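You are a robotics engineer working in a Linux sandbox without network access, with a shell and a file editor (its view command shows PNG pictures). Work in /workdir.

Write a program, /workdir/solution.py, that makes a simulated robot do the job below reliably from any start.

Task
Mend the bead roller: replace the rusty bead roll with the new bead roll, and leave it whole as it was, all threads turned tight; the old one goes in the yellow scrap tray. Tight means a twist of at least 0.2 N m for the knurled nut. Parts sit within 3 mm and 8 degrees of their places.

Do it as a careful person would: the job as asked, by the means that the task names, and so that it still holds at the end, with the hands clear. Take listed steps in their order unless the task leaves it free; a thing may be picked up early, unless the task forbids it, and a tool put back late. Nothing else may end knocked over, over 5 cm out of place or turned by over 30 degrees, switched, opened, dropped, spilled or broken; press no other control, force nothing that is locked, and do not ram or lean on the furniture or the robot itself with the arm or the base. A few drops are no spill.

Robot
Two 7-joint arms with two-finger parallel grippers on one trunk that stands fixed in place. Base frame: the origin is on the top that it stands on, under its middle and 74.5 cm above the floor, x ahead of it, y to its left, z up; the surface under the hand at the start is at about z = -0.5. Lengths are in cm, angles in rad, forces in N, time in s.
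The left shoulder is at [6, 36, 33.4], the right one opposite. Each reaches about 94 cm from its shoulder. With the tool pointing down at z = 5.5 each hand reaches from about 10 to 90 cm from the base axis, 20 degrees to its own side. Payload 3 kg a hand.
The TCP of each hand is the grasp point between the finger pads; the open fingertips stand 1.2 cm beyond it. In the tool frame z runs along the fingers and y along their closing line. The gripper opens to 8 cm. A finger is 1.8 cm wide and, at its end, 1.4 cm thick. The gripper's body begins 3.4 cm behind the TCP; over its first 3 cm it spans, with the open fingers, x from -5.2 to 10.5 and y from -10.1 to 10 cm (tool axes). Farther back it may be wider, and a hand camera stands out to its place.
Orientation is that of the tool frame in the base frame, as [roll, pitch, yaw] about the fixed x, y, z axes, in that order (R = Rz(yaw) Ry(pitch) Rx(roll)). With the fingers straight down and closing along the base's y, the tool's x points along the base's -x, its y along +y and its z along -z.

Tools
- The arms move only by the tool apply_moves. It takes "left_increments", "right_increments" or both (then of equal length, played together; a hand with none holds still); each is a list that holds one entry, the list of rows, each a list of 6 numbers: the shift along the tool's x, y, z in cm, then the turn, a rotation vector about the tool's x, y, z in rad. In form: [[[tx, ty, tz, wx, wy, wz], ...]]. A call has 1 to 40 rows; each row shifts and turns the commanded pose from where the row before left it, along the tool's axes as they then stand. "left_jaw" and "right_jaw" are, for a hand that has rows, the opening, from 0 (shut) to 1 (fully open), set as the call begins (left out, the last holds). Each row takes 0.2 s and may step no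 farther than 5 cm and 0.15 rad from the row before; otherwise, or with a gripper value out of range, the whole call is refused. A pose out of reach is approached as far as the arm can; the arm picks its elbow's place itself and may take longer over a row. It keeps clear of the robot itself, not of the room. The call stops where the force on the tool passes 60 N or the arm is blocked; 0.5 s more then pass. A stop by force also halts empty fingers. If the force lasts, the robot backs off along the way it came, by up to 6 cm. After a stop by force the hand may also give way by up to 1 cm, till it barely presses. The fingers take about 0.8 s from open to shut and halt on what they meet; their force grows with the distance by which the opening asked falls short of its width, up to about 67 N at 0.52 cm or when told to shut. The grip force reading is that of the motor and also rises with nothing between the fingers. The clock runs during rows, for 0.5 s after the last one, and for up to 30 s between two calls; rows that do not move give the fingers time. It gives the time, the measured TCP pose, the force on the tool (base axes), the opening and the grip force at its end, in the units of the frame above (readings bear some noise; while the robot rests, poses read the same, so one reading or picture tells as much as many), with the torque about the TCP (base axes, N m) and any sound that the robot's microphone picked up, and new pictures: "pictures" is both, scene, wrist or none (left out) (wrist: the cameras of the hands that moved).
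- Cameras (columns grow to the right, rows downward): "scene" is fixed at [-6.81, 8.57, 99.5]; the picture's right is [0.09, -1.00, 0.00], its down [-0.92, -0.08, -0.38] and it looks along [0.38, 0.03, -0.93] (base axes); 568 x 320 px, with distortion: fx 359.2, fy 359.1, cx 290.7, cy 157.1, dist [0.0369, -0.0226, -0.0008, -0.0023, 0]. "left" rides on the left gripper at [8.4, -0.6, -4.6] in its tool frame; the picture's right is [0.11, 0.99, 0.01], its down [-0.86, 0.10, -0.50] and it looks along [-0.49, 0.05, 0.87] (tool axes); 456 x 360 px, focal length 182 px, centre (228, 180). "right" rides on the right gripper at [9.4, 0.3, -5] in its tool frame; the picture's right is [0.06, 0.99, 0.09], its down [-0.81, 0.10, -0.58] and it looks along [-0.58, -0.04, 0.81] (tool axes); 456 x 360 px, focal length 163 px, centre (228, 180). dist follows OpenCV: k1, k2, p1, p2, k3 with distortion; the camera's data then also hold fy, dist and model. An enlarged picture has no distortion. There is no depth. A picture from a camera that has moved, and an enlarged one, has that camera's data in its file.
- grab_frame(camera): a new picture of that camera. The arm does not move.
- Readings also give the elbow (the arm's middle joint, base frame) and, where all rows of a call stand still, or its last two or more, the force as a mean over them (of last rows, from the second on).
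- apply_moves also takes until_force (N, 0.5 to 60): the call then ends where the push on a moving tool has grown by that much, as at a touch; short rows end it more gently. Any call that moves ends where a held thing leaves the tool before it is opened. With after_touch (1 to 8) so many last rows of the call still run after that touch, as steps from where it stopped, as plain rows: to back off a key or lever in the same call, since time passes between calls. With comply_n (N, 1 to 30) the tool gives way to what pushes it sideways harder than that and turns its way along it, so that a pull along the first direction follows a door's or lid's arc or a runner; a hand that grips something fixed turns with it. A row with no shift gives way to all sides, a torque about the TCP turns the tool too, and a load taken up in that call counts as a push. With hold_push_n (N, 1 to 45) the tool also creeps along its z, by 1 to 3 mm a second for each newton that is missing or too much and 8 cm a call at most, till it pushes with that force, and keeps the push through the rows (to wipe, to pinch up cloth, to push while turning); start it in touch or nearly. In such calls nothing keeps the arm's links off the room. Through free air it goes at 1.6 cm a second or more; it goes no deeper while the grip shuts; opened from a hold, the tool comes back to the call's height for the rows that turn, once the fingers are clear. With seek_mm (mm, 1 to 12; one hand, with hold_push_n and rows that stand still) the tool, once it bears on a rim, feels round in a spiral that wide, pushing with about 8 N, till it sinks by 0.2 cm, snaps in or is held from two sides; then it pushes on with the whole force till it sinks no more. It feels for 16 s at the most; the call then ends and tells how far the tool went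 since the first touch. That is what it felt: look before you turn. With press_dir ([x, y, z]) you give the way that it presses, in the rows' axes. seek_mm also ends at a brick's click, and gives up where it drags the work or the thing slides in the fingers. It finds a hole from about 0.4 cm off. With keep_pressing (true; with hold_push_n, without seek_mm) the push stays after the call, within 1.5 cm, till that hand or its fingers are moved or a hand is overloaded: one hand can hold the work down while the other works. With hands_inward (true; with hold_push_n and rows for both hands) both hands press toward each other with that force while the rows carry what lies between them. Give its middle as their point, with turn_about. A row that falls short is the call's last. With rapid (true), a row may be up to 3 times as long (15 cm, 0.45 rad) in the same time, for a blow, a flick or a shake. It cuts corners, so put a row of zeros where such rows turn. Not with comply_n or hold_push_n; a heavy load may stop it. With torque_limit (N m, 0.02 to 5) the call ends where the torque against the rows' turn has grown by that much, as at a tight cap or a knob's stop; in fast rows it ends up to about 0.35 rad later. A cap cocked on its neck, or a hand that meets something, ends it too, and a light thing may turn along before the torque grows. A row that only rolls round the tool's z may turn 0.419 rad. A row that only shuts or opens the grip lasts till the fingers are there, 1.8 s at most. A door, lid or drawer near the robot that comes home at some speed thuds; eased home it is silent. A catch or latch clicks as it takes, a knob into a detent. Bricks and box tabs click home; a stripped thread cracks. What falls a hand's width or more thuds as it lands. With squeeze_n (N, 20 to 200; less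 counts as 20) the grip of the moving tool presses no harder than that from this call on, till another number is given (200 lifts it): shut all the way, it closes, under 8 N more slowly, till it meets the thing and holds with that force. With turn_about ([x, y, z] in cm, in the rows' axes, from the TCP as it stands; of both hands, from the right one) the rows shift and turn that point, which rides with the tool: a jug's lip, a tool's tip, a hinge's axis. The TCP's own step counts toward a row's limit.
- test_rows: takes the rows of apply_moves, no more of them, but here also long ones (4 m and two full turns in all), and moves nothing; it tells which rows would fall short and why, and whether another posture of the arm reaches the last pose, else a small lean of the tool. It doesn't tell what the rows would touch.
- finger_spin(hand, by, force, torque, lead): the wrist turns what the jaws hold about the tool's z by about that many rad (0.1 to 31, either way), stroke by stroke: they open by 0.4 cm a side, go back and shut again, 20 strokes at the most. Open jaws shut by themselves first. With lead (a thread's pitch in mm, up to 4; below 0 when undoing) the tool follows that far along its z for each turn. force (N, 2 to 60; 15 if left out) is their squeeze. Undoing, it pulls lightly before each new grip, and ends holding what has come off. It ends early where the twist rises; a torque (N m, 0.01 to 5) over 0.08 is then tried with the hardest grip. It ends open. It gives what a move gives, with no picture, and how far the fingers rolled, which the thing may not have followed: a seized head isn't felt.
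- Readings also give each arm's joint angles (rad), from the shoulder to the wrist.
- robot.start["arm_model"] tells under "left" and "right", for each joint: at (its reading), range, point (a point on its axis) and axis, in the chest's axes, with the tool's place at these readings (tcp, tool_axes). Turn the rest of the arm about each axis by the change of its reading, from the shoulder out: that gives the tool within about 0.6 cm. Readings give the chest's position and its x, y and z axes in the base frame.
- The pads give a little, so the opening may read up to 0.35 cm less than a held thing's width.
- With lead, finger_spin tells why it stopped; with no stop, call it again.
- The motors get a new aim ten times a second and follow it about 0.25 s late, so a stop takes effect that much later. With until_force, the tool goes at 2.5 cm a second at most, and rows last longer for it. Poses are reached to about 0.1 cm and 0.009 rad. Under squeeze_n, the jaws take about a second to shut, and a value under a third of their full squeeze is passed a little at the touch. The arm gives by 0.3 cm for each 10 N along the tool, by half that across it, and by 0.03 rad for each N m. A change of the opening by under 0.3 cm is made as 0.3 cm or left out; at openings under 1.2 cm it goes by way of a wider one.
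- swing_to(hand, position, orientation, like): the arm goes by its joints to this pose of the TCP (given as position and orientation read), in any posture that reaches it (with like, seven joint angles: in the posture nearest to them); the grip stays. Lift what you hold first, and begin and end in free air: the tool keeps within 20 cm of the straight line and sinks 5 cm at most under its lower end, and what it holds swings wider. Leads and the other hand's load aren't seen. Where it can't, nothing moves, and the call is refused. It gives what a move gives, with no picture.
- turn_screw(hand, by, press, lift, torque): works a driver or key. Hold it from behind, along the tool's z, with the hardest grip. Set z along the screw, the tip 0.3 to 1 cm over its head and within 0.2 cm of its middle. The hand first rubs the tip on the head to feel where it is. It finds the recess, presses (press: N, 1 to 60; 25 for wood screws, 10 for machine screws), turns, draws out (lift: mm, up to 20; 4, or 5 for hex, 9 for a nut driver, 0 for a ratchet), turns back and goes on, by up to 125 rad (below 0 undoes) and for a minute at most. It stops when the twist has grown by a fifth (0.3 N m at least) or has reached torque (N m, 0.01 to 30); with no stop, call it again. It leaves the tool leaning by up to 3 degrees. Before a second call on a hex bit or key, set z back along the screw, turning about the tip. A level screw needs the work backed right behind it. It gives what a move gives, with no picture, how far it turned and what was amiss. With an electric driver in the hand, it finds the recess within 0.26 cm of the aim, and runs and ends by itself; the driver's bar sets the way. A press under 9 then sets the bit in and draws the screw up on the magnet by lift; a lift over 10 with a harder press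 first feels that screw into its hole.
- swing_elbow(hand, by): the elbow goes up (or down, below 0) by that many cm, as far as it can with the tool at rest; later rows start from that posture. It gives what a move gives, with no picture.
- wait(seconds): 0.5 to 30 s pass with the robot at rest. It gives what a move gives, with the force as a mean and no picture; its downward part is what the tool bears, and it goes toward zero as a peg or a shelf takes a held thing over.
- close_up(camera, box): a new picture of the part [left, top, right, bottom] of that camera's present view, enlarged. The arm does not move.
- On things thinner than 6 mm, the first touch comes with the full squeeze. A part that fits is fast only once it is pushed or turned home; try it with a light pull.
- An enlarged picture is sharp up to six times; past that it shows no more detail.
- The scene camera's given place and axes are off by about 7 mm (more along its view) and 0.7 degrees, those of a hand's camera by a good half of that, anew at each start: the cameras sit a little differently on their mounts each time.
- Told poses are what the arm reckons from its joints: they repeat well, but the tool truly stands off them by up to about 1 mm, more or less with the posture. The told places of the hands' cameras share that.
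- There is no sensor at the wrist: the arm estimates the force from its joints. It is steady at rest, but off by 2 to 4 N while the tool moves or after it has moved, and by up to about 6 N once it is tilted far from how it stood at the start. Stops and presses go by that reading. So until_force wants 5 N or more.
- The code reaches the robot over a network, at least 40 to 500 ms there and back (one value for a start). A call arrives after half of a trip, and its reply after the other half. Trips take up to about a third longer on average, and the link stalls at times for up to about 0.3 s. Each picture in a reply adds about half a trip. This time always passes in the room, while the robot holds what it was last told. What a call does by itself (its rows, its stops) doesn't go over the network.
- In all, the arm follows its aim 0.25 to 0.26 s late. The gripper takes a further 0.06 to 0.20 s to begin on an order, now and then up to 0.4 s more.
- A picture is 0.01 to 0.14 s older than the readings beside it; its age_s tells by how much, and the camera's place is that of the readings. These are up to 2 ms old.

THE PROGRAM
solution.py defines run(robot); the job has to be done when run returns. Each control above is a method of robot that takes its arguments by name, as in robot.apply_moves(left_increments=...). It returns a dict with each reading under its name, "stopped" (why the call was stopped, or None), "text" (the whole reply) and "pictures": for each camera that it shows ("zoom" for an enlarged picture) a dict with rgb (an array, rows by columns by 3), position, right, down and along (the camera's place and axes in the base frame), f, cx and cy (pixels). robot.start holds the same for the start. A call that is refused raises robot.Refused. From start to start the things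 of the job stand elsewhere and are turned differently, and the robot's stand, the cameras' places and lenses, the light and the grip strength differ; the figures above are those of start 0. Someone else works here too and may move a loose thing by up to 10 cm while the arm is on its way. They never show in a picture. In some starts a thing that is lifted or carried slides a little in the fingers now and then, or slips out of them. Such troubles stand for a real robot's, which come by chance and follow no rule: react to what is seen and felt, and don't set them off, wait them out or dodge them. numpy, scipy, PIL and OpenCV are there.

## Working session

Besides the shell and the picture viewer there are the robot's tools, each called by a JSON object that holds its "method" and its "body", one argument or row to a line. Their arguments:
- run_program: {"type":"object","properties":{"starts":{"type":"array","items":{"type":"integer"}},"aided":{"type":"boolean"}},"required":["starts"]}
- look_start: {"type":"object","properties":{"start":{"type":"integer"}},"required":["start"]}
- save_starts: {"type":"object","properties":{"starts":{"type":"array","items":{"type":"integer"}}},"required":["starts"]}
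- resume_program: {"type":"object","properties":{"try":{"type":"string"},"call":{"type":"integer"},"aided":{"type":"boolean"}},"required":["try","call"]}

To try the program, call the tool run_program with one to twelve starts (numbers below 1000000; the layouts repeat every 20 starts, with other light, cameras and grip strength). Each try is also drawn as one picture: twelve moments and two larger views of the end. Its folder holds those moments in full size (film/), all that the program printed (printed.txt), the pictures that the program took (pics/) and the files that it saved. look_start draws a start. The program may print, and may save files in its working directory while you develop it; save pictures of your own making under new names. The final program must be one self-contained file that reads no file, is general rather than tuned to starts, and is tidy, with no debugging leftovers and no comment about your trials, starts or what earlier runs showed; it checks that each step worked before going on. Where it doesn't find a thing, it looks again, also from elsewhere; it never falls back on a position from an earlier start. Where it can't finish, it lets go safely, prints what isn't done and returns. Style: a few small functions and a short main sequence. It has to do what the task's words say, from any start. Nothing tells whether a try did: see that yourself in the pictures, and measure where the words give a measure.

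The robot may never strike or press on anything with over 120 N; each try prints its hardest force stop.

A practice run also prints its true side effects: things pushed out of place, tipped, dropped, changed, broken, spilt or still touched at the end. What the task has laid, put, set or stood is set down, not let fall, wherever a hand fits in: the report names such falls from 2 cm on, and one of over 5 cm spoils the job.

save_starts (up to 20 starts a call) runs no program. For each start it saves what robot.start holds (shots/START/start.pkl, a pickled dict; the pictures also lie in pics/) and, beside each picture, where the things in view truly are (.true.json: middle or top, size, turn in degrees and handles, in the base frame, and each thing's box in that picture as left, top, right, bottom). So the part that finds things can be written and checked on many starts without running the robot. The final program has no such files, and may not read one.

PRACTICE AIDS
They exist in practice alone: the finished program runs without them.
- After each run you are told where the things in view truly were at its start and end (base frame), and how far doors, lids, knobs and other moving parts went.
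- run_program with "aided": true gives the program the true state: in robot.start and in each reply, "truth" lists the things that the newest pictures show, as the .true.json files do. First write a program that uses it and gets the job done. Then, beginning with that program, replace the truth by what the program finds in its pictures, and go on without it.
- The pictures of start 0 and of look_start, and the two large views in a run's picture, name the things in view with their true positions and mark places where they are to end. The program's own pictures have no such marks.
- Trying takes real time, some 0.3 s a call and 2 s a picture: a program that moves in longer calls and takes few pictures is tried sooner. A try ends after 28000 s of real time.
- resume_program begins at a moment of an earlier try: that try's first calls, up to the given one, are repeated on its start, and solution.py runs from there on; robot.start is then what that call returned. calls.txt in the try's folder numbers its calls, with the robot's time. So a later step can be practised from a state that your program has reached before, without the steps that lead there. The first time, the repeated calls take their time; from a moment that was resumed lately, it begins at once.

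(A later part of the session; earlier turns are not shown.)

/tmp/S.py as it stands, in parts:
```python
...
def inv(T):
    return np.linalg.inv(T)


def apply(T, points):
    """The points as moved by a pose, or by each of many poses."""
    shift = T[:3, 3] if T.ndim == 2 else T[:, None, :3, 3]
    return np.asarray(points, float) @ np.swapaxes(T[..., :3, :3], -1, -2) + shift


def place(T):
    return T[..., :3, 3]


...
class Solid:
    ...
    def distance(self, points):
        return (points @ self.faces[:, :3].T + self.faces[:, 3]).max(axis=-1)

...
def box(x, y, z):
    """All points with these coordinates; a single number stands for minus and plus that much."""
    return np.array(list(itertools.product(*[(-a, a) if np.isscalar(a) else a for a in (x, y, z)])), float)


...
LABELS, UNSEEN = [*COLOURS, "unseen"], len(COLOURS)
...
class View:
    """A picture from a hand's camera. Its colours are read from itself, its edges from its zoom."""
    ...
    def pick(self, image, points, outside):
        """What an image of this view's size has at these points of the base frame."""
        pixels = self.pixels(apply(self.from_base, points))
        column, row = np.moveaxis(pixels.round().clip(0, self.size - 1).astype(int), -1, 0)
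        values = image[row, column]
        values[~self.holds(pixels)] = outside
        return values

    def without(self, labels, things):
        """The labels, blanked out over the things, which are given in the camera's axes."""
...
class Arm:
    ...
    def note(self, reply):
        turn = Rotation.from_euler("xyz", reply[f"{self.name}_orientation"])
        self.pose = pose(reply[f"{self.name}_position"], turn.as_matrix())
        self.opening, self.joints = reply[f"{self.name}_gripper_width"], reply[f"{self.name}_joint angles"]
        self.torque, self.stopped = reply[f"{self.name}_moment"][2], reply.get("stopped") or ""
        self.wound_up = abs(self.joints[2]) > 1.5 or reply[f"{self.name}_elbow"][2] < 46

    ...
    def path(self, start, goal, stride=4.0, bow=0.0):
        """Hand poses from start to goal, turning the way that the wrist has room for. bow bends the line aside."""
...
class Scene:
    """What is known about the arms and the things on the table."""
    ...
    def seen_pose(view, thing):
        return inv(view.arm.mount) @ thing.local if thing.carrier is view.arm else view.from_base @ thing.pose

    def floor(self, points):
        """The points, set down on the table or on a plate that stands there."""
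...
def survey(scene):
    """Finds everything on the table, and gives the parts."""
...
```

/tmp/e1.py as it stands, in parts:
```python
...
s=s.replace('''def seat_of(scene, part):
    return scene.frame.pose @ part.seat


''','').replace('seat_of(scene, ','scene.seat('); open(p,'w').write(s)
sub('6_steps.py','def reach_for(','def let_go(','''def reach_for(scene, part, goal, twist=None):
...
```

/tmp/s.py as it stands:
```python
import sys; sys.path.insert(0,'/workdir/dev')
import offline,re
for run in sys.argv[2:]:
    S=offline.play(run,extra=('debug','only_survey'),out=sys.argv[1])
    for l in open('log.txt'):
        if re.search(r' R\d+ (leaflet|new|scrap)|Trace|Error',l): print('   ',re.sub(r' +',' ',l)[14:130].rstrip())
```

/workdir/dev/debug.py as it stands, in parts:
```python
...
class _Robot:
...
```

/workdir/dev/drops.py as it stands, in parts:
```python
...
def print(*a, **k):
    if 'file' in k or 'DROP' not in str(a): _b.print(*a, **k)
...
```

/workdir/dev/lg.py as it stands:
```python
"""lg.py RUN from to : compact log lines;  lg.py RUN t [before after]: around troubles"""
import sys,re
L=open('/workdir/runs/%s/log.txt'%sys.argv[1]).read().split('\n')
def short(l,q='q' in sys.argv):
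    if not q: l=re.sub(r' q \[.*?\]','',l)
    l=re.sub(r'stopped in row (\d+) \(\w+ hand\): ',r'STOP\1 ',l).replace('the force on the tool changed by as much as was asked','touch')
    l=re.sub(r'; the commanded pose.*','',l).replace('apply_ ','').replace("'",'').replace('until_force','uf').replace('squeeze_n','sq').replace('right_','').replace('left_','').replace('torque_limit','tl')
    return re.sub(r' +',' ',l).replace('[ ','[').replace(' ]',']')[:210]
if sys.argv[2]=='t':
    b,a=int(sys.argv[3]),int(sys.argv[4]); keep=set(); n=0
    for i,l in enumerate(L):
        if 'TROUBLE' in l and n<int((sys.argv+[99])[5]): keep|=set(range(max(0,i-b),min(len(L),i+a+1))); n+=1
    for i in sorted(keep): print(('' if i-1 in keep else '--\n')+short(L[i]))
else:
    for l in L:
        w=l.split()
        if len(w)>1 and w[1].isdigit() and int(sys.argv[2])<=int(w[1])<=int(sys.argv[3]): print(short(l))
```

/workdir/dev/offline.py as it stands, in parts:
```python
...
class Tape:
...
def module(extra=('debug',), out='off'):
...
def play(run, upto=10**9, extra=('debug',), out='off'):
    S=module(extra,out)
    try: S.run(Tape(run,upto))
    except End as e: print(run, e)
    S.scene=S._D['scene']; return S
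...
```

```bash
cd /workdir && cat > dev/views.py <<'E'
"""load(run) -> S, scene, parts, view(n): scene after the survey (with vision intact) and any recorded picture as a View"""
import sys; sys.path.insert(0,'/workdir/dev')
import offline, numpy as np
from PIL import Image
def load(run,out='off'):
    S=offline.module(out=out); tape=offline.Tape(run); files=list(tape.pics); scene=S.Scene(S._Robot(tape)); travel=S.travel
    def taped(scene,arm,goal,**k):
        while tape.recs[tape.n+1][0] in('apply_moves','swing_to'):
            if tape.recs[tape.n+1][0]=='swing_to': tape.n+=1
            else: arm.play([S.STILL])
    S.travel=taped; parts=S.survey(scene); S.travel=travel
    recs=[r for r in tape.recs if 'refused' not in r[2]]
    idx=[n for n,r in enumerate(recs) if n and r[2]['pictures']]; F=dict(zip(idx,files))
    def view(n,zoom=True):
        k,kw,r=recs[n]; arm=scene.arms[kw['camera']=='left']
        arm.note(next(recs[m][2] for m in range(n,-1,-1) if 'left_position' in recs[m][2]))
        v=S.View(dict(list(r['pictures'].values())[0],rgb=np.array(Image.open(F[n]).convert('RGB'))),arm); v.file=F[n]; v.truth=r.get('truth')
        if zoom and k=='grab_frame' and n+1<len(recs) and recs[n+1][0]=='close_up': v.zoom=view(n+1)
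        return v
    def round_after(n): return [view(m) for m in [m for m in idx if m>n and recs[m][0]=='grab_frame'][:4]]
    view.round=round_after; view.recs=recs
    return S,scene,parts,view
E
cat > /tmp/t1.py <<'E'
import sys,re; sys.path.insert(0,'/workdir/dev')
import views, numpy as np, cv2
for run in sys.argv[1:]:
    S,scene,parts,view=views.load(run)
    for n in [int(l.split()[1]) for l in open('/workdir/runs/%s/log.txt'%run) if '> find' in l][:4]:
        V=view.round(n); tray=scene.tray
        x,y,_=tray.corners[-1]-1.8
        spots=scene.floor(S.apply(tray.pose,S.box(np.linspace(-x,x,21),np.linspace(-y,y,13),[0])))
        rough=[]
        for v in V:
            e=abs(cv2.Laplacian(v.tone[...,1],-1))
            lab=v.without(v.labels,[(tray.solids[1:],scene.seen_pose(v,tray))])
            e=e*(lab==S.LABELS.index('brass'))
            rough.append(v.pick(cv2.blur(e,(11,11)),spots+(0,0,1),0))
        m=np.median(rough,axis=0); b=m.argmax()
        print(run,n,S.place(V[1].hand).round(),'best %.3f med %.3f'%(m[b],np.median(m)),spots[b].round(1),[t['centre'] for t in V[0].truth if t['name'][:4] in('bear','knur') and tray.bounds.distance(S.apply(S.inv(tray.pose),t['centre']))<0])
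E
python3 /tmp/t1.py 036_start81 036_start74 036_start76 036_start77 036_start82 036_start83
```

```text
036_start81 62 [33.  3. 28.] best 0.062 med 0.029 [ 22.2 -14.7   0.2] []
036_start81 148 [33. 24. 28.] best 0.000 med 0.000 [20.9 -6.8  0.2] []
036_start81 177 [ 42. -30.  28.] best 0.063 med 0.045 [ 24.8 -16.5   0.2] []
036_start81 207 [32.  7. 28.] best 0.058 med 0.025 [21.4 -7.8  0.2] []
036_start74 69 [34.  0. 28.] best 0.052 med 0.024 [ 30.  -11.1   0.4] []
036_start74 151 [36. 27. 28.] best 0.023 med 0.000 [ 35.  -12.5   0.4] []
036_start74 181 [32. -3. 28.] best 0.056 med 0.036 [32.6 -6.3  0.4] []
036_start74 252 [23.  9. 28.] best 0.029 med 0.021 [ 35.  -19.5   0.4] []
036_start76 66 [22.  0. 28.] best 0.117 med 0.048 [19.6 -9.8 -0.2] []
036_start76 108 [38. 42. 28.] best 0.029 med 0.000 [ 26.  -19.2  -0.2] []
036_start76 146 [38. 44. 28.] best 0.000 med 0.000 [ 29.2 -24.4  -0.2] []
036_start76 208 [22. -0. 28.] best 0.114 med 0.048 [ 17.9 -10.   -0.2] []
036_start77 74 [23. -5. 28.] best 0.107 med 0.090 [27.6 -8.7  0.1] []
036_start77 113 [ 50. -14.  28.] best 0.113 med 0.089 [ 34.7 -18.7   0.1] []
036_start77 165 [ 50. -15.  28.] best 0.109 med 0.086 [ 33.9 -19.4   0.1] []
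036_start77 234 [32.  8. 28.] best 0.093 med 0.045 [29.1 -8.7  0.1] []
036_start82 57 [33. 15. 28.] best 0.018 med 0.003 [ 26.1 -24.3   0.3] []
036_start82 95 [ 44. -20.  28.] best 0.043 med 0.032 [ 33.6 -21.3   0.3] []
036_start82 126 [ 45. -24.  28.] best 0.046 med 0.032 [ 32.9 -21.    0.3] []
036_start82 164 [ 45. -32.  28.] best 0.044 med 0.033 [ 28.2 -26.9   0.3] []
036_start83 75 [22.  6. 28.] best 0.034 med 0.021 [ 30.4 -16.   -0.3] []
036_start83 145 [36.  6. 28.] best 0.058 med 0.026 [31.5 -7.2 -0.3] []
036_start83 175 [ 41. -13.  28.] best 0.119 med 0.050 [ 31.  -14.4  -0.3] []
```

```bash
cd /workdir && cat > /tmp/t1.py <<'E'
import sys,re; sys.path.insert(0,'/workdir/dev')
import views, numpy as np, cv2
for run in sys.argv[1:]:
    S,scene,parts,view=views.load(run)
    for n in [int(l.split()[1]) for l in open('/workdir/runs/%s/log.txt'%run) if '> find' in l][:5]+[299,357]*('81' in run):
        V=view.round(n); tray=scene.tray
        x,y,_=tray.corners[-1]-1.8
        spots=scene.floor(S.apply(tray.pose,S.box(np.linspace(-x,x,21),np.linspace(-y,y,13),[0])))
        rough=[]
        for v in V:
            t=v.tone[...,1]
            e=cv2.morphologyEx(t,cv2.MORPH_BLACKHAT,np.ones((5,5)))>0.5
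            lab=v.without(v.labels,[(tray.solids[1:],scene.seen_pose(v,tray))])
            e=e*(lab==S.LABELS.index('brass'))*1.
            rough.append(v.pick(cv2.blur(e,(15,15)),spots+(0,0,1),0))
        m=np.median(rough,axis=0); b=m.argmax()
        print(run,n,S.place(V[1].hand).round(),'best %.3f med %.3f'%(m[b],np.median(m)),spots[b].round(1),[t['centre'] for t in V[0].truth if t['name'][:4] in('bear','knur') and tray.bounds.distance(S.apply(S.inv(tray.pose),t['centre']))<0])
E
python3 /tmp/t1.py 036_start81 036_start74 036_start76 036_start77 036_start82 036_start83 | awk '$(NF-1)!="" && !/best 0.000/'
```

```text
036_start81 239 [ 33. -15.  28.] best 0.324 med 0.000 [ 22.4 -16.4   0.2] [[21.9, -15.8, 1.3]]
036_start81 299 [34.  5. 28.] best 0.216 med 0.000 [ 21.4 -14.4   0.2] []
036_start81 357 [ 38. -22.  28.] best 0.344 med 0.000 [ 22.4 -16.4   0.2] [[21.9, -15.8, 1.3]]
036_start76 208 [22. -0. 28.] best 0.009 med 0.000 [26.9 -8.7 -0.2] []
036_start77 265 [32.  7. 28.] best 0.047 med 0.000 [27.6 -8.7  0.1] []
036_start83 175 [ 41. -13.  28.] best 0.018 med 0.000 [ 33.1 -11.1  -0.3] []
```

```bash
cd /workdir && for s in 80 76 72; do echo == $s; python3 dev/lg.py 036_start$s 0 9999 2>/dev/null | grep "DROP\|> find\|R[0-9][0-9][0-9] " | tac | awk '{print} /> find/{exit}' | tac | cut -c1-110 | head -8; done; for s in 80 76 72; do ls runs/036_start$s/film | tail -3 | tr '\n' ' '; done
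```

```text
== 80
 850.4 376 > find rusty roll
 884.1 397 R107 rusty roll NO 4 4 lost 1.6s [0.82 0.97] [0.81 0.97] [0.34 0.9]
 904.2 409 R108 rusty roll NO 4 4 lost 1.5s [0.83 0.97] [0.8 0.95] [0.27 0.79]
 924.5 421 R109 rusty roll NO 4 4 lost 1.5s [0.8 0.98] [0.79 0.96] [0.44 0.96]
 944.4 433 R110 rusty roll NO 4 4 lost 1.4s [0.82 0.96] [0.82 0.96] [0.37 0.8]
 980.4 453 R111 rusty roll NO 4 4 lost 1.5s [0.8 0.97] [0.36 0.83] [0.35 0.84]
1000.2 465 R112 rusty roll NO 4 4 lost 1.5s [0.8 0.98] [0.46 0.96] [0.23 0.76]
1020.6 477 R113 rusty roll NO 4 4 lost 1.4s [0.81 0.99] [0.81 0.98] [0.26 0.82]
== 76
2100.2 826 > find keeper
2136.6 847 R278 keeper NO 1 90 lost 18.1s [0.93 0.94] [0.93 0.94] [0.93 0.93]
2176.7 859 R279 keeper NO 1 90 lost 5.3s [0.35 1.] [0.35 1.] [0.35 1.]
2204.8 871 R280 keeper NO 1 90 lost 9.9s [0.35 1.] [0.35 1.] [0.35 1.]
2262.9 894 R281 keeper NO 1 90 lost 20.7s [0.92 0.96] [0.9 0.96] [0.9 0.96]
2306.8 906 R282 keeper NO 1 90 lost 9.3s [0.35 1.] [0.35 1.] [0.35 1.]
2338.4 918 R283 keeper NO 1 90 lost 6.1s [0.35 1.] [0.35 1.] [0.35 1.]
2383.3 938 R284 keeper NO 1 90 lost 19.6s [0.94 0.95] [0.94 0.95] [0.93 0.95]
== 72
1129.6 566 > find new roll
1172.7 588 R105 new roll NO 1 1 lost 0.3s [0.71 0.82]
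1197.4 600 R106 new roll NO 1 1 lost 0.3s [0.09 0.11]
1218.6 612 R107 new roll NO 1 1 lost 0.3s [0.24 0.9]
1248.5 624 R108 new roll NO 1 1 lost 0.3s [0.23 0.97]
1295.1 644 R109 new roll NO 1 1 lost 0.3s [0.7 0.82]
1318.1 656 R110 new roll NO 1 1 lost 0.3s [0.75 0.79]
1360.5 669 R111 new roll NO 1 1 lost 0.3s [0.19 0.91]
09_1130s.png 10_1325s.png 11_1470s.png 09_2056s.png 10_2543s.png 11_3042s.png 09_1460s.png 10_1809s.png 11_2009s.png 
```

```bash
cd /workdir && grep -h "R00. leaflet" runs/036_*/log.txt runs/034_*/log.txt | cut -c18-100 | awk '{print $3,$6,$7,$8,$9,$10,$11,$12}' | tr '\n' ';'; python3 - <<'E'
import cv2,numpy as np
ims=[cv2.imread('/workdir/runs/036_start%s.jpg'%s) for s in ('80/m107','76/m278','72/m105')]
cv2.imwrite('/tmp/a.png',cv2.resize(np.vstack(ims),None,fx=.75,fy=.75,interpolation=cv2.INTER_AREA))
E
```

```text
4 [0.16 0.06 0.17] yaw -0 tilt 0/0;4 [-0.06 0.01 -0.01] yaw 0 tilt 0/0;4 [ 0.8 -0.02 0.49] yaw -1 tilt;4 [-0.32 0.18 -0.09] yaw 1 tilt 0/0;4 [0.41 0.12 0.27] yaw -0 tilt 0/0;4 [0.03 0.09 0.1 ] yaw 0 tilt;4 [ 0.84 -0.21 0.39] yaw 0 tilt;4 [0.13 0.08 0. ] yaw -0 tilt;4 [0.19 0.05 0.12] yaw 0 tilt 0/0;4 [0.85 0.07 0.3 ] yaw -0 tilt;4 [ 0.16 -0.03 -0.13] yaw -1 tilt;4 [0.05 0.1 0.13] yaw 0 tilt 0/0;4 [-0.01 0.09 0.22] yaw 0 tilt 0/0;4 [ 0.5 0.14 -0.08] yaw -0 tilt;4 [ 0.22 -0.1 -0.07] yaw -0 tilt;4 [0.49 0.2 0.51] yaw 0 tilt 0/0;4 [ 0.55 -0.01 0.15] yaw 1 tilt;4 [0.72 0.06 0.5 ] yaw -0 tilt;4 [ 0.6 -0.06 0.52] yaw 0 tilt;4 [ 0.11 0.14 -0.11] yaw -0 tilt;4 [0.41 0.2 0.2 ] yaw -0 tilt;4 [0.77 0.07 0.22] yaw -0 tilt 0/0;4 [ 0.96 -0.07 0.53] yaw -0 tilt;4 [0.08 0.02 0.03] yaw -0 tilt 0/0;
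```

View /tmp/a.png

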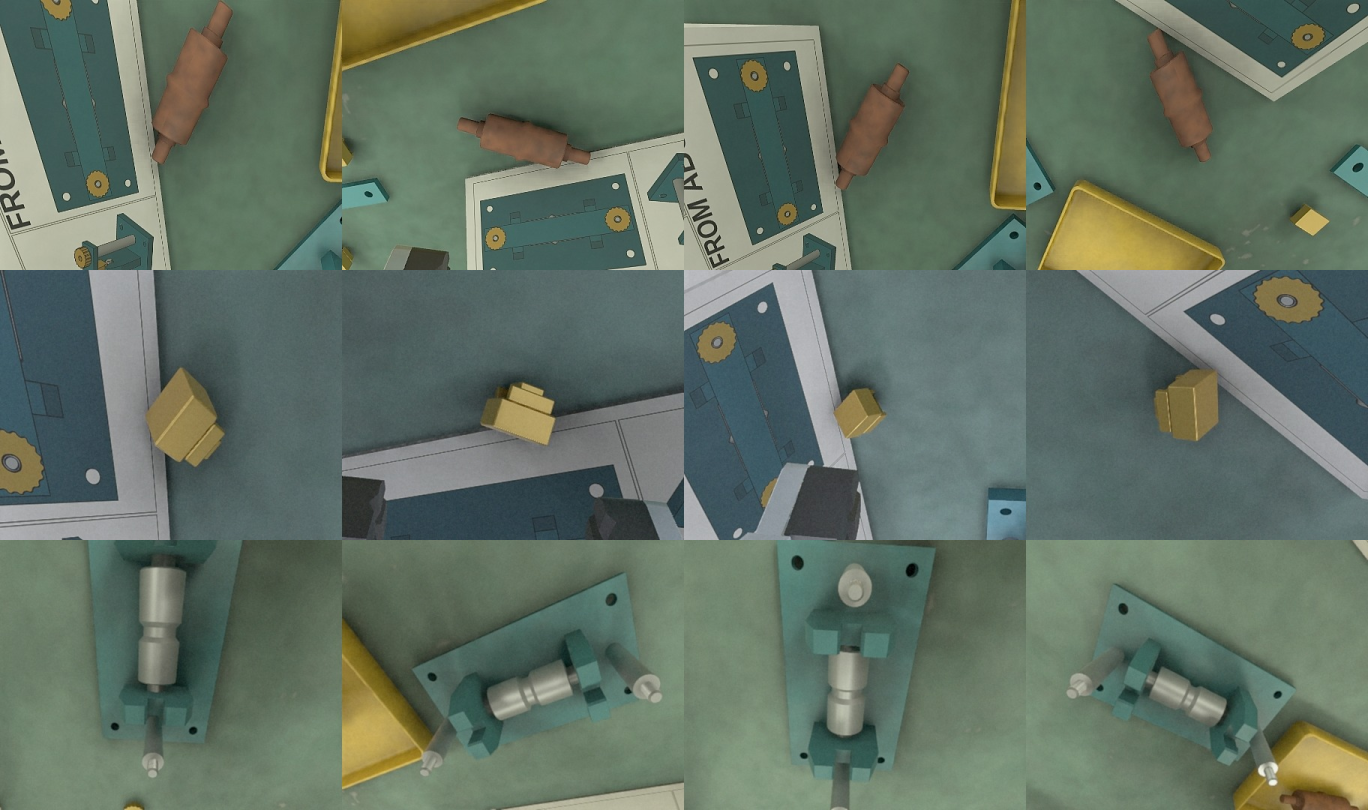

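```bash
cd /workdir && python3 dev/lg.py 036_start77 367 380 | cut -c1-170; echo; n=$(grep "met something on its way to the rusty" runs/036_start76/log.txt | head -1 | awk '{print $2}');  python3 dev/lg.py 036_start76 $((n-8)) $((n+6)) | grep -v "> reach"| cut -c1-170
```

```text
 729.8 368 R082 bridge bar OK 4 4 ERR [0.07 0.08 0.11] yaw 0 tilt 12/13 1.7s [0.95 0.97] [0.95 0.97] [0.95 0.97]
 729.8 368 = inspect 1.0
 729.8 368 > turn_over bridge bar
 729.8 368 > reach_for bridge bar right
 737.1 369 . r 17 {jaw: 0.51} [43.13 -14.53 10.56] F [2. 0.9 1.] Mz 0.02 w 4.06 
 737.1 370 m083 bridge bar OK - sc [0.96 1.] d [-0.03 -0.01 -0.01] [-0.0, 0.002, 0.001] ERR [0.05 0.07 0.1] yaw 0 tilt 12/13 0.1s
 739.6 371 . r 4 {uf: 9} [43.01 -14.69 6.51] F [1.4 0.2 2.4] Mz 0.02 w 4.06 
 739.6 372 m084 bridge bar OK - sc [0.99 1.] d [0.02 0.01 -0.03] [-0.0, -0.002, 0.001] ERR [0.06 0.08 0.07] yaw 0 tilt 12/13 0.1s
 742.2 373 . r 8 {uf: 9} [43.05 -14.78 4.] F [3. 2.2 2.4] Mz 0.02 w 4.06 STOP8 touch
 743.2 374 . r 2 [43.07 -14.64 9.01] F [2.6 0.2 -0.5] Mz 0.0 w 4.06 
 743.2 374 !! TROUBLE the hand met something on its way to the bridge bar
 743.2 374 > turn_over bridge bar
 743.2 374 > reach_for bridge bar right
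 744.4 375 . r 2 {jaw: 0.51} [44.31 -13.05 10.31] F [2.6 1.7 0.5] Mz -0.03 w 4.06 
 744.4 376 m085 bridge bar OK - sc [0.99 1.] d [-0.02 -0.1 -0.03] [-0.002, -0.005, 0.013] ERR [0.04 0.08 0.04] yaw -0 tilt 12/12 0.1s
 746.8 377 . r 4 {uf: 9} [43.54 -14.12 6.51] F [2.8 -0.5 0.2] Mz -0.04 w 4.06 
 746.8 378 m086 bridge bar OK - sc [0.97 1.] d [-0.02 -0.03 -0.02] [-0.001, 0.006, 0.003] ERR [0.02 0.04 0.02] yaw 0 tilt 12/13 0.1s
 749.3 379 . r 8 {uf: 9} [43.12 -14.74 4.17] F [3.1 0.9 0.6] Mz -0.1 w 4.06 STOP8 touch
 750.3 380 . r 2 [43.99 -13.65 8.95] F [0.8 -1.8 0.1] Mz -0.18 w 4.06 
 750.3 380 !! TROUBLE the hand met something on its way to the bridge bar
 750.3 380 > turn_over bridge bar
 750.3 380 > reach_for bridge bar right

1301.7 544 . r 14 {jaw: 0.62} [24.98 -6.02 16.8] F [1.1 -1.4 3.2] Mz 0.03 w 4.99 
1301.7 546 R156 rusty roll OK 3 3 ERR [0. 0.01 0.1] yaw -0 tilt 20/4 1.1s [0.77 0.97] [0.38 0.86] [0.32 0.83]
1301.7 546 = inspect 1.0
1301.7 546 grip 1.7 right [26.19 -5.72 1.48] in part [-1.55 0. 0.28] lean 0.07 twist -1.55 strain 0.00 clear 0.17 0.2s
1301.7 546 > scrap rusty roll
1301.7 546 grip 3.0 right [26.23 -5.71 1.47] in part [-1.59 0. 0.28] lean 0.09 twist -1.50 strain 0.00 clear 0.16 2.2s
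1301.7 546 grip 3.0 right [26.23 -5.71 1.47] in part [-1.59 0. 0.28] lean 0.09 twist -1.50 strain 0.00 clear 0.16 2.3s
1315.5 547 . r 26 {jaw: 0.53} [26.76 -5.59 8.51] F [0.9 0.5 2.] Mz 0.23 w 4.19 
1315.5 548 m157 scrap tray OK - sc [0.58 0.97] d [-0.31 -0.14 -0.01] [0.0, 0.0, -0.017] ERR [-0.24 1.02 0.17] yaw -1 tilt 0/0 0.1s
1315.5 548 m158 rusty roll OK - sc [0.88 0.97] d [-0.07 -0.04 -0.01] [0.0, 0.009, 0.0] ERR [-0.07 -0.03 0.09] yaw -0 tilt 20/4 0.0s
1318.5 549 . r 4 {uf: 9} [26.39 -5.69 4.46] F [0.6 -0.4 2.5] Mz 0.23 w 4.19 
1318.5 550 m159 scrap tray OK - sc [0.41 0.98] d [-0.13 -0.05 -0.01] [0.0, 0.0, 0.002] ERR [-0.37 0.97 0.17] yaw -0 tilt 0/0 0.1s
1318.5 550 m160 rusty roll OK - sc [0.9 0.96] d [0.04 0.01 -0.03] [-0.0, -0.015, 0.002] ERR [-0.03 -0.02 0.06] yaw 0 tilt 20/3 0.0s
1320.9 551 . r 8 {uf: 9} [26.46 -5.58 3.4] F [1.4 -1.1 2.] Mz 0.1 w 4.19 STOP4 touch
1322.1 552 . r 2 [26.82 -5.49 8.35] F [-0.5 1.5 -0.1] Mz 0.19 w 4.19 
1322.1 552 !! TROUBLE the hand met something on its way to the rusty roll
1322.1 552 grip 4.0 right [26.16 -5.74 1.43] in part [-1.55 0. 0.28] lean 0.06 twist -1.55 strain 0.41 clear 0.13 4.1s
1322.1 552 > scrap rusty roll
1322.1 552 grip 5.7 left [26.16 -5.74 1.43] in part [-1.55 0. 0.28] lean 0.06 twist -0.97 strain 0.00 clear 0.13 6.6s
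1322.1 552 grip 5.7 left [26.16 -5.74 1.43] in part [-1.55 0. 0.28] lean 0.06 twist -0.97 strain 0.00 clear 0.13 6.3s
1342.8 553 . r 14 [42.15 -47.95 37.95] F [1.4 0.3 2.4] Mz 0.1 w 4.19 
1348.2 554 . l 22 {jaw: 0.53} [25.81 -5.82 8.04] F [0.8 2. 0.6] Mz -0.08 w 4.22 
1348.2 555 m161 scrap tray OK - sc [0.46 0.95] d [0.31 0.05 -0.03] [0.0, 0.0, 0.009] ERR [-0.05 1.03 0.14] yaw 0 tilt 0/0 0.1s
1348.2 555 m162 rusty roll OK - sc [0.83 1.] d [0.14 0.01 0.] [0.0, 0.015, -0.001] ERR [0.11 -0. 0.06] yaw -0 tilt 20/4 0.0s
1351.0 556 . l 4 {uf: 9} [26.06 -5.69 4.47] F [-0.1 1.2 1.3] Mz -0.05 w 4.22 
1351.0 557 m163 scrap tray OK - sc [0.54 0.97] d [0.06 -0.15 0.] [0.0, 0.0, -0.006] ERR [0.01 0.88 0.14] yaw -0 tilt 0/0 0.1s
1351.0 557 m164 rusty roll OK - sc [0.9 1.] d [-0. -0. -0.03] [-0.0, 0.006, 0.001] ERR [0.11 -0. 0.03] yaw 0 tilt 20/5 0.0s
1353.4 558 . l 8 {uf: 9} [26.09 -5.85 3.38] F [0.5 1.4 2.] Mz -0.07 w 4.22 STOP4 touch
```

```bash
cd /workdir && for d in runs/03[1-4]_* runs/02[4-8]_*; do [ -f $d/log.txt ] && grep -B1 "TROUBLE.*slipped" $d/log.txt | grep -v "^--" | sed 's/ q \[[^]]*\]//; s/F \[.*Mz [^ ]*//; s/  */ /g; s/stopped in//; s/(.* hand): the held.*//; s/!! TROUBLE the//; s/slipped.*//' | paste - - | sed "s|^|${d:5} |" | cut -c1-150; done
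```

```text
032_start5  224.0 102 . apply_ r 16 [ 57. -23.96 12.24] w 0.0  row 15 	 224.0 102  bridge bar 
033_start41  574.4 285 . apply_ r 11 [27.74 -6.53 11.5 ] w 0.0  row 6 	 574.4 285  keeper 
033_start57  520.6 297 . apply_ r 12 {'until_force': 6} [30.06 21. 2.3 ] w 0.81  row 5 	 520.6 297  knurled nut 
033_start58  347.7 151 . apply_ r 7 [32.95 11.28 14.99] w 1.24  row 4 	 347.7 151  keeper 
033_start59  418.3 184 . apply_ l 16 [53.78 47.37 11.43] w 0.86  row 14 	 418.3 184  new roll 
033_start59  484.6 213 . apply_ l 33 [47.89 36.68 16.89] w 0.82  row 6 	 484.6 213  new roll 
034_start60  437.9 219 . apply_ l 19 [45.99 43.32 26.64] w 0.83  row 7 	 437.9 219  new roll 
034_start60  916.0 435 . apply_ r 3 {'until_force': 15} [36.1 -2.98 3.54] w 1.51  row 3 	 916.0 435  keeper 
034_start61  146.7 64 . apply_ r 8 [29.93 9.17 13.86] w 0.92  row 4 	 146.7 64  knurled nut 
034_start61 3152.1 1666 . apply_ r 9 [25.43 15.06 11.8 ] w 0.0  row 1 	3152.1 1666  keeper 
034_start63  409.1 175 . apply_ r 10 [28.37 18.77 16.7 ] w 0.72  row 5 	 409.1 175  keeper 
034_start65  677.9 392 . apply_ r 16 [37.61 23.32 11.12] w 1.09  row 4 	 677.9 392  knurled nut 
034_start66  406.0 239 . apply_ r 16 [35.92 1.43 16.69] w 0.0  row 16 	 406.0 239  bridge bar 
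034_start67  395.2 196 . apply_ l 6 {'until_force': 15} [40.78 50.29 4.59] w 1.37  row 6 	 395.2 196  new roll 
024_start7  226.9 112 . apply_ r 1 {'until_force': 9} [ 42.03 -33.03 4.34] w 0.0  row 1 	 226.9 112  bridge bar 
024_start7  290.7 160 . apply_ r 7 [32.96 29.96 6.94] w 0.36  row 7 	 290.7 160  keeper 
024_start8  123.7 60 . apply_ r 1 {'until_force': 9} [18.01 -2.96 3.34] w 1.23  row 1 	 123.7 60  knurled nut 
024_start8  367.8 202 . apply_ l 6 {'until_force': 15} [37.74 50.27 4.71] w 0.0  row 6 	 367.8 202  new roll 
```

```bash
cd /workdir && cat dev/cases.py; python3 dev/lg.py 036_start73 0 9999 2>/dev/null | grep "DROP\|R[0-9][0-9][0-9] \|TROUBLE" | tail -4 | cut -c1-120; f=$(ls runs/036_start73/m*.jpg | tail -1); python3 -c "
import cv2; cv2.imwrite('/tmp/a.png',cv2.resize(cv2.imread('$f'),None,fx=.75,fy=.75,interpolation=cv2.INTER_AREA))"
```

```text
"""plans the recovery for parts posed where the drop probes left them"""
import sys; sys.path.insert(0,'/workdir/dev')
from state import *
C={'035_start73':[('bar',(40.4,.4),-127,0,(0,0,0)),('new',(40.6,4.5),-111,0,(0,.15,0))],'035_start75':[('bar',(46.9,-4.5),-78,0,(0,0,0)),('new',(48.6,-8),-90,0,(0,.15,0))],'035_start76':[('bar',(30.9,-10.5),-74,0,(0,0,0))],
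'035_start78':[('nut',(17.6,2.16),0,0,(0,0,0))],'035_start79':[('nut',(38.2,13),0,1.17,(0,0,0))],'035_start80':[('bar',(38.8,-1.1),-86,0,(0,0,0))],'035_start81':[('bar',(27.6,2.4),-126,0,(0,0,0))],
'034_start63':[('kee',(45.6,8.6),40,0,(2.3,0,0)),('nut',(36,3),0,0,(0,np.pi,0)),('kee',(36,3),60,0,(0,np.pi,0)),('kee',(36,3),200,0,(0,np.pi/2,0)),('kee',(36,3),20,0,(0,np.pi/2,0)),('nut',(45.3,8.6),0,0,(0,np.pi,0))]}
for run in [r for r in C if r[-2:] in sys.argv[1:]]:
    S,scene,(nuts,bar,keepers,old,new),go=start(run)
    S.bring_within_reach(scene,bar)
    for p in nuts: p.put(None)
    ba=S.best_arm
    def b(scene,ways,part,prices,shut=False):
        c,n,arm=ba(scene,ways,part,prices,shut); h=ways[n,0]
        print(' [%s %.0f-%.0f'%('DRAG' if shut else 'grip',c,prices[n]),end='')
        if shut: print(' tip',n//120,arm.name[0],S.place(h).round(1),'yaw %.0f lean %.2f'%(np.degrees(S.heading(h)),np.arcsin(h[2,0])),'shift',S.place(ways[n,-1]-h)[:2].round(1),end='')
        print(']',end=''); return c,n,arm
    S.best_arm=b
    for k,xy,yaw,z,turn in C[run]:
        part=dict(bar=bar,nut=nuts[0],kee=keepers[0],new=new)[k]; part.lose=lambda: None
        go(part,xy,turn,np.radians(yaw),scene.height+z)
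1198.7 490 R082 keeper OK 1 90 ERR [-0.06 0.02 0.04] yaw 1 tilt 180/180 25.0s [0.92 0.94] [0.91 0.95] [0.91 0.95]
1198.7 490 !! TROUBLE no hand can get at the keeper
1265.3 511 R083 keeper OK 1 90 ERR [-0.07 0.02 0.04] yaw 1 tilt 180/179 22.1s [0.89 0.93] [0.89 0.93] [0.89 0.91]
1265.3 511 !! TROUBLE no hand can get at the keeper
```

View /tmp/a.png

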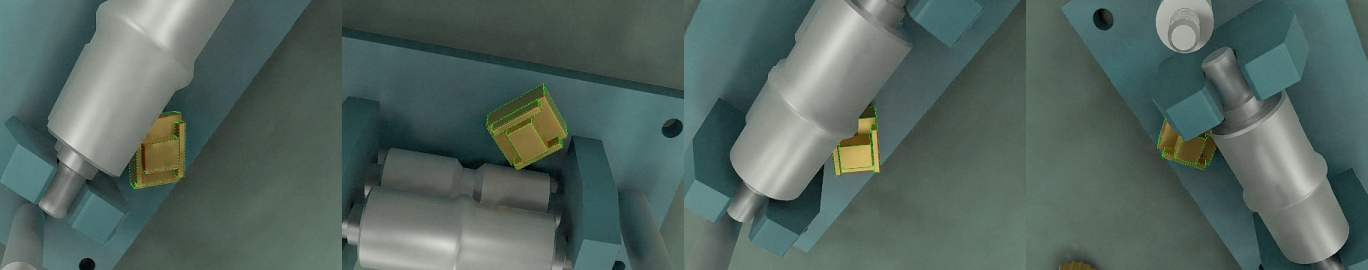

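```bash
cd /workdir && cp -r dev/src dev/src_v6 && cat dev/edit.py && python3 - <<'E'
import sys; sys.path.insert(0,'/workdir/dev')
from edit import *
import glob
F={int(f.split('/')[-1][0]):f for f in glob.glob('/workdir/dev/src/*.py')}
print(F)
E
```

```text
def sub(p,a,b,c):
    p='/workdir/dev/src/'+p; s=open(p).read(); i=s.index(a); j=s.index(b,i) if b else len(s); open(p,'w').write(s[:i]+c+s[j:])
def rep(p,a,c):
    p='/workdir/dev/src/'+p; s=open(p).read(); assert s.count(a)==1,(a,s.count(a)); open(p,'w').write(s.replace(a,c))
{3: '/workdir/dev/src/3_arm.py', 5: '/workdir/dev/src/5_moves.py', 2: '/workdir/dev/src/2_pictures.py', 1: '/workdir/dev/src/1_shapes.py', 6: '/workdir/dev/src/6_steps.py', 4: '/workdir/dev/src/4_scene.py'}
```

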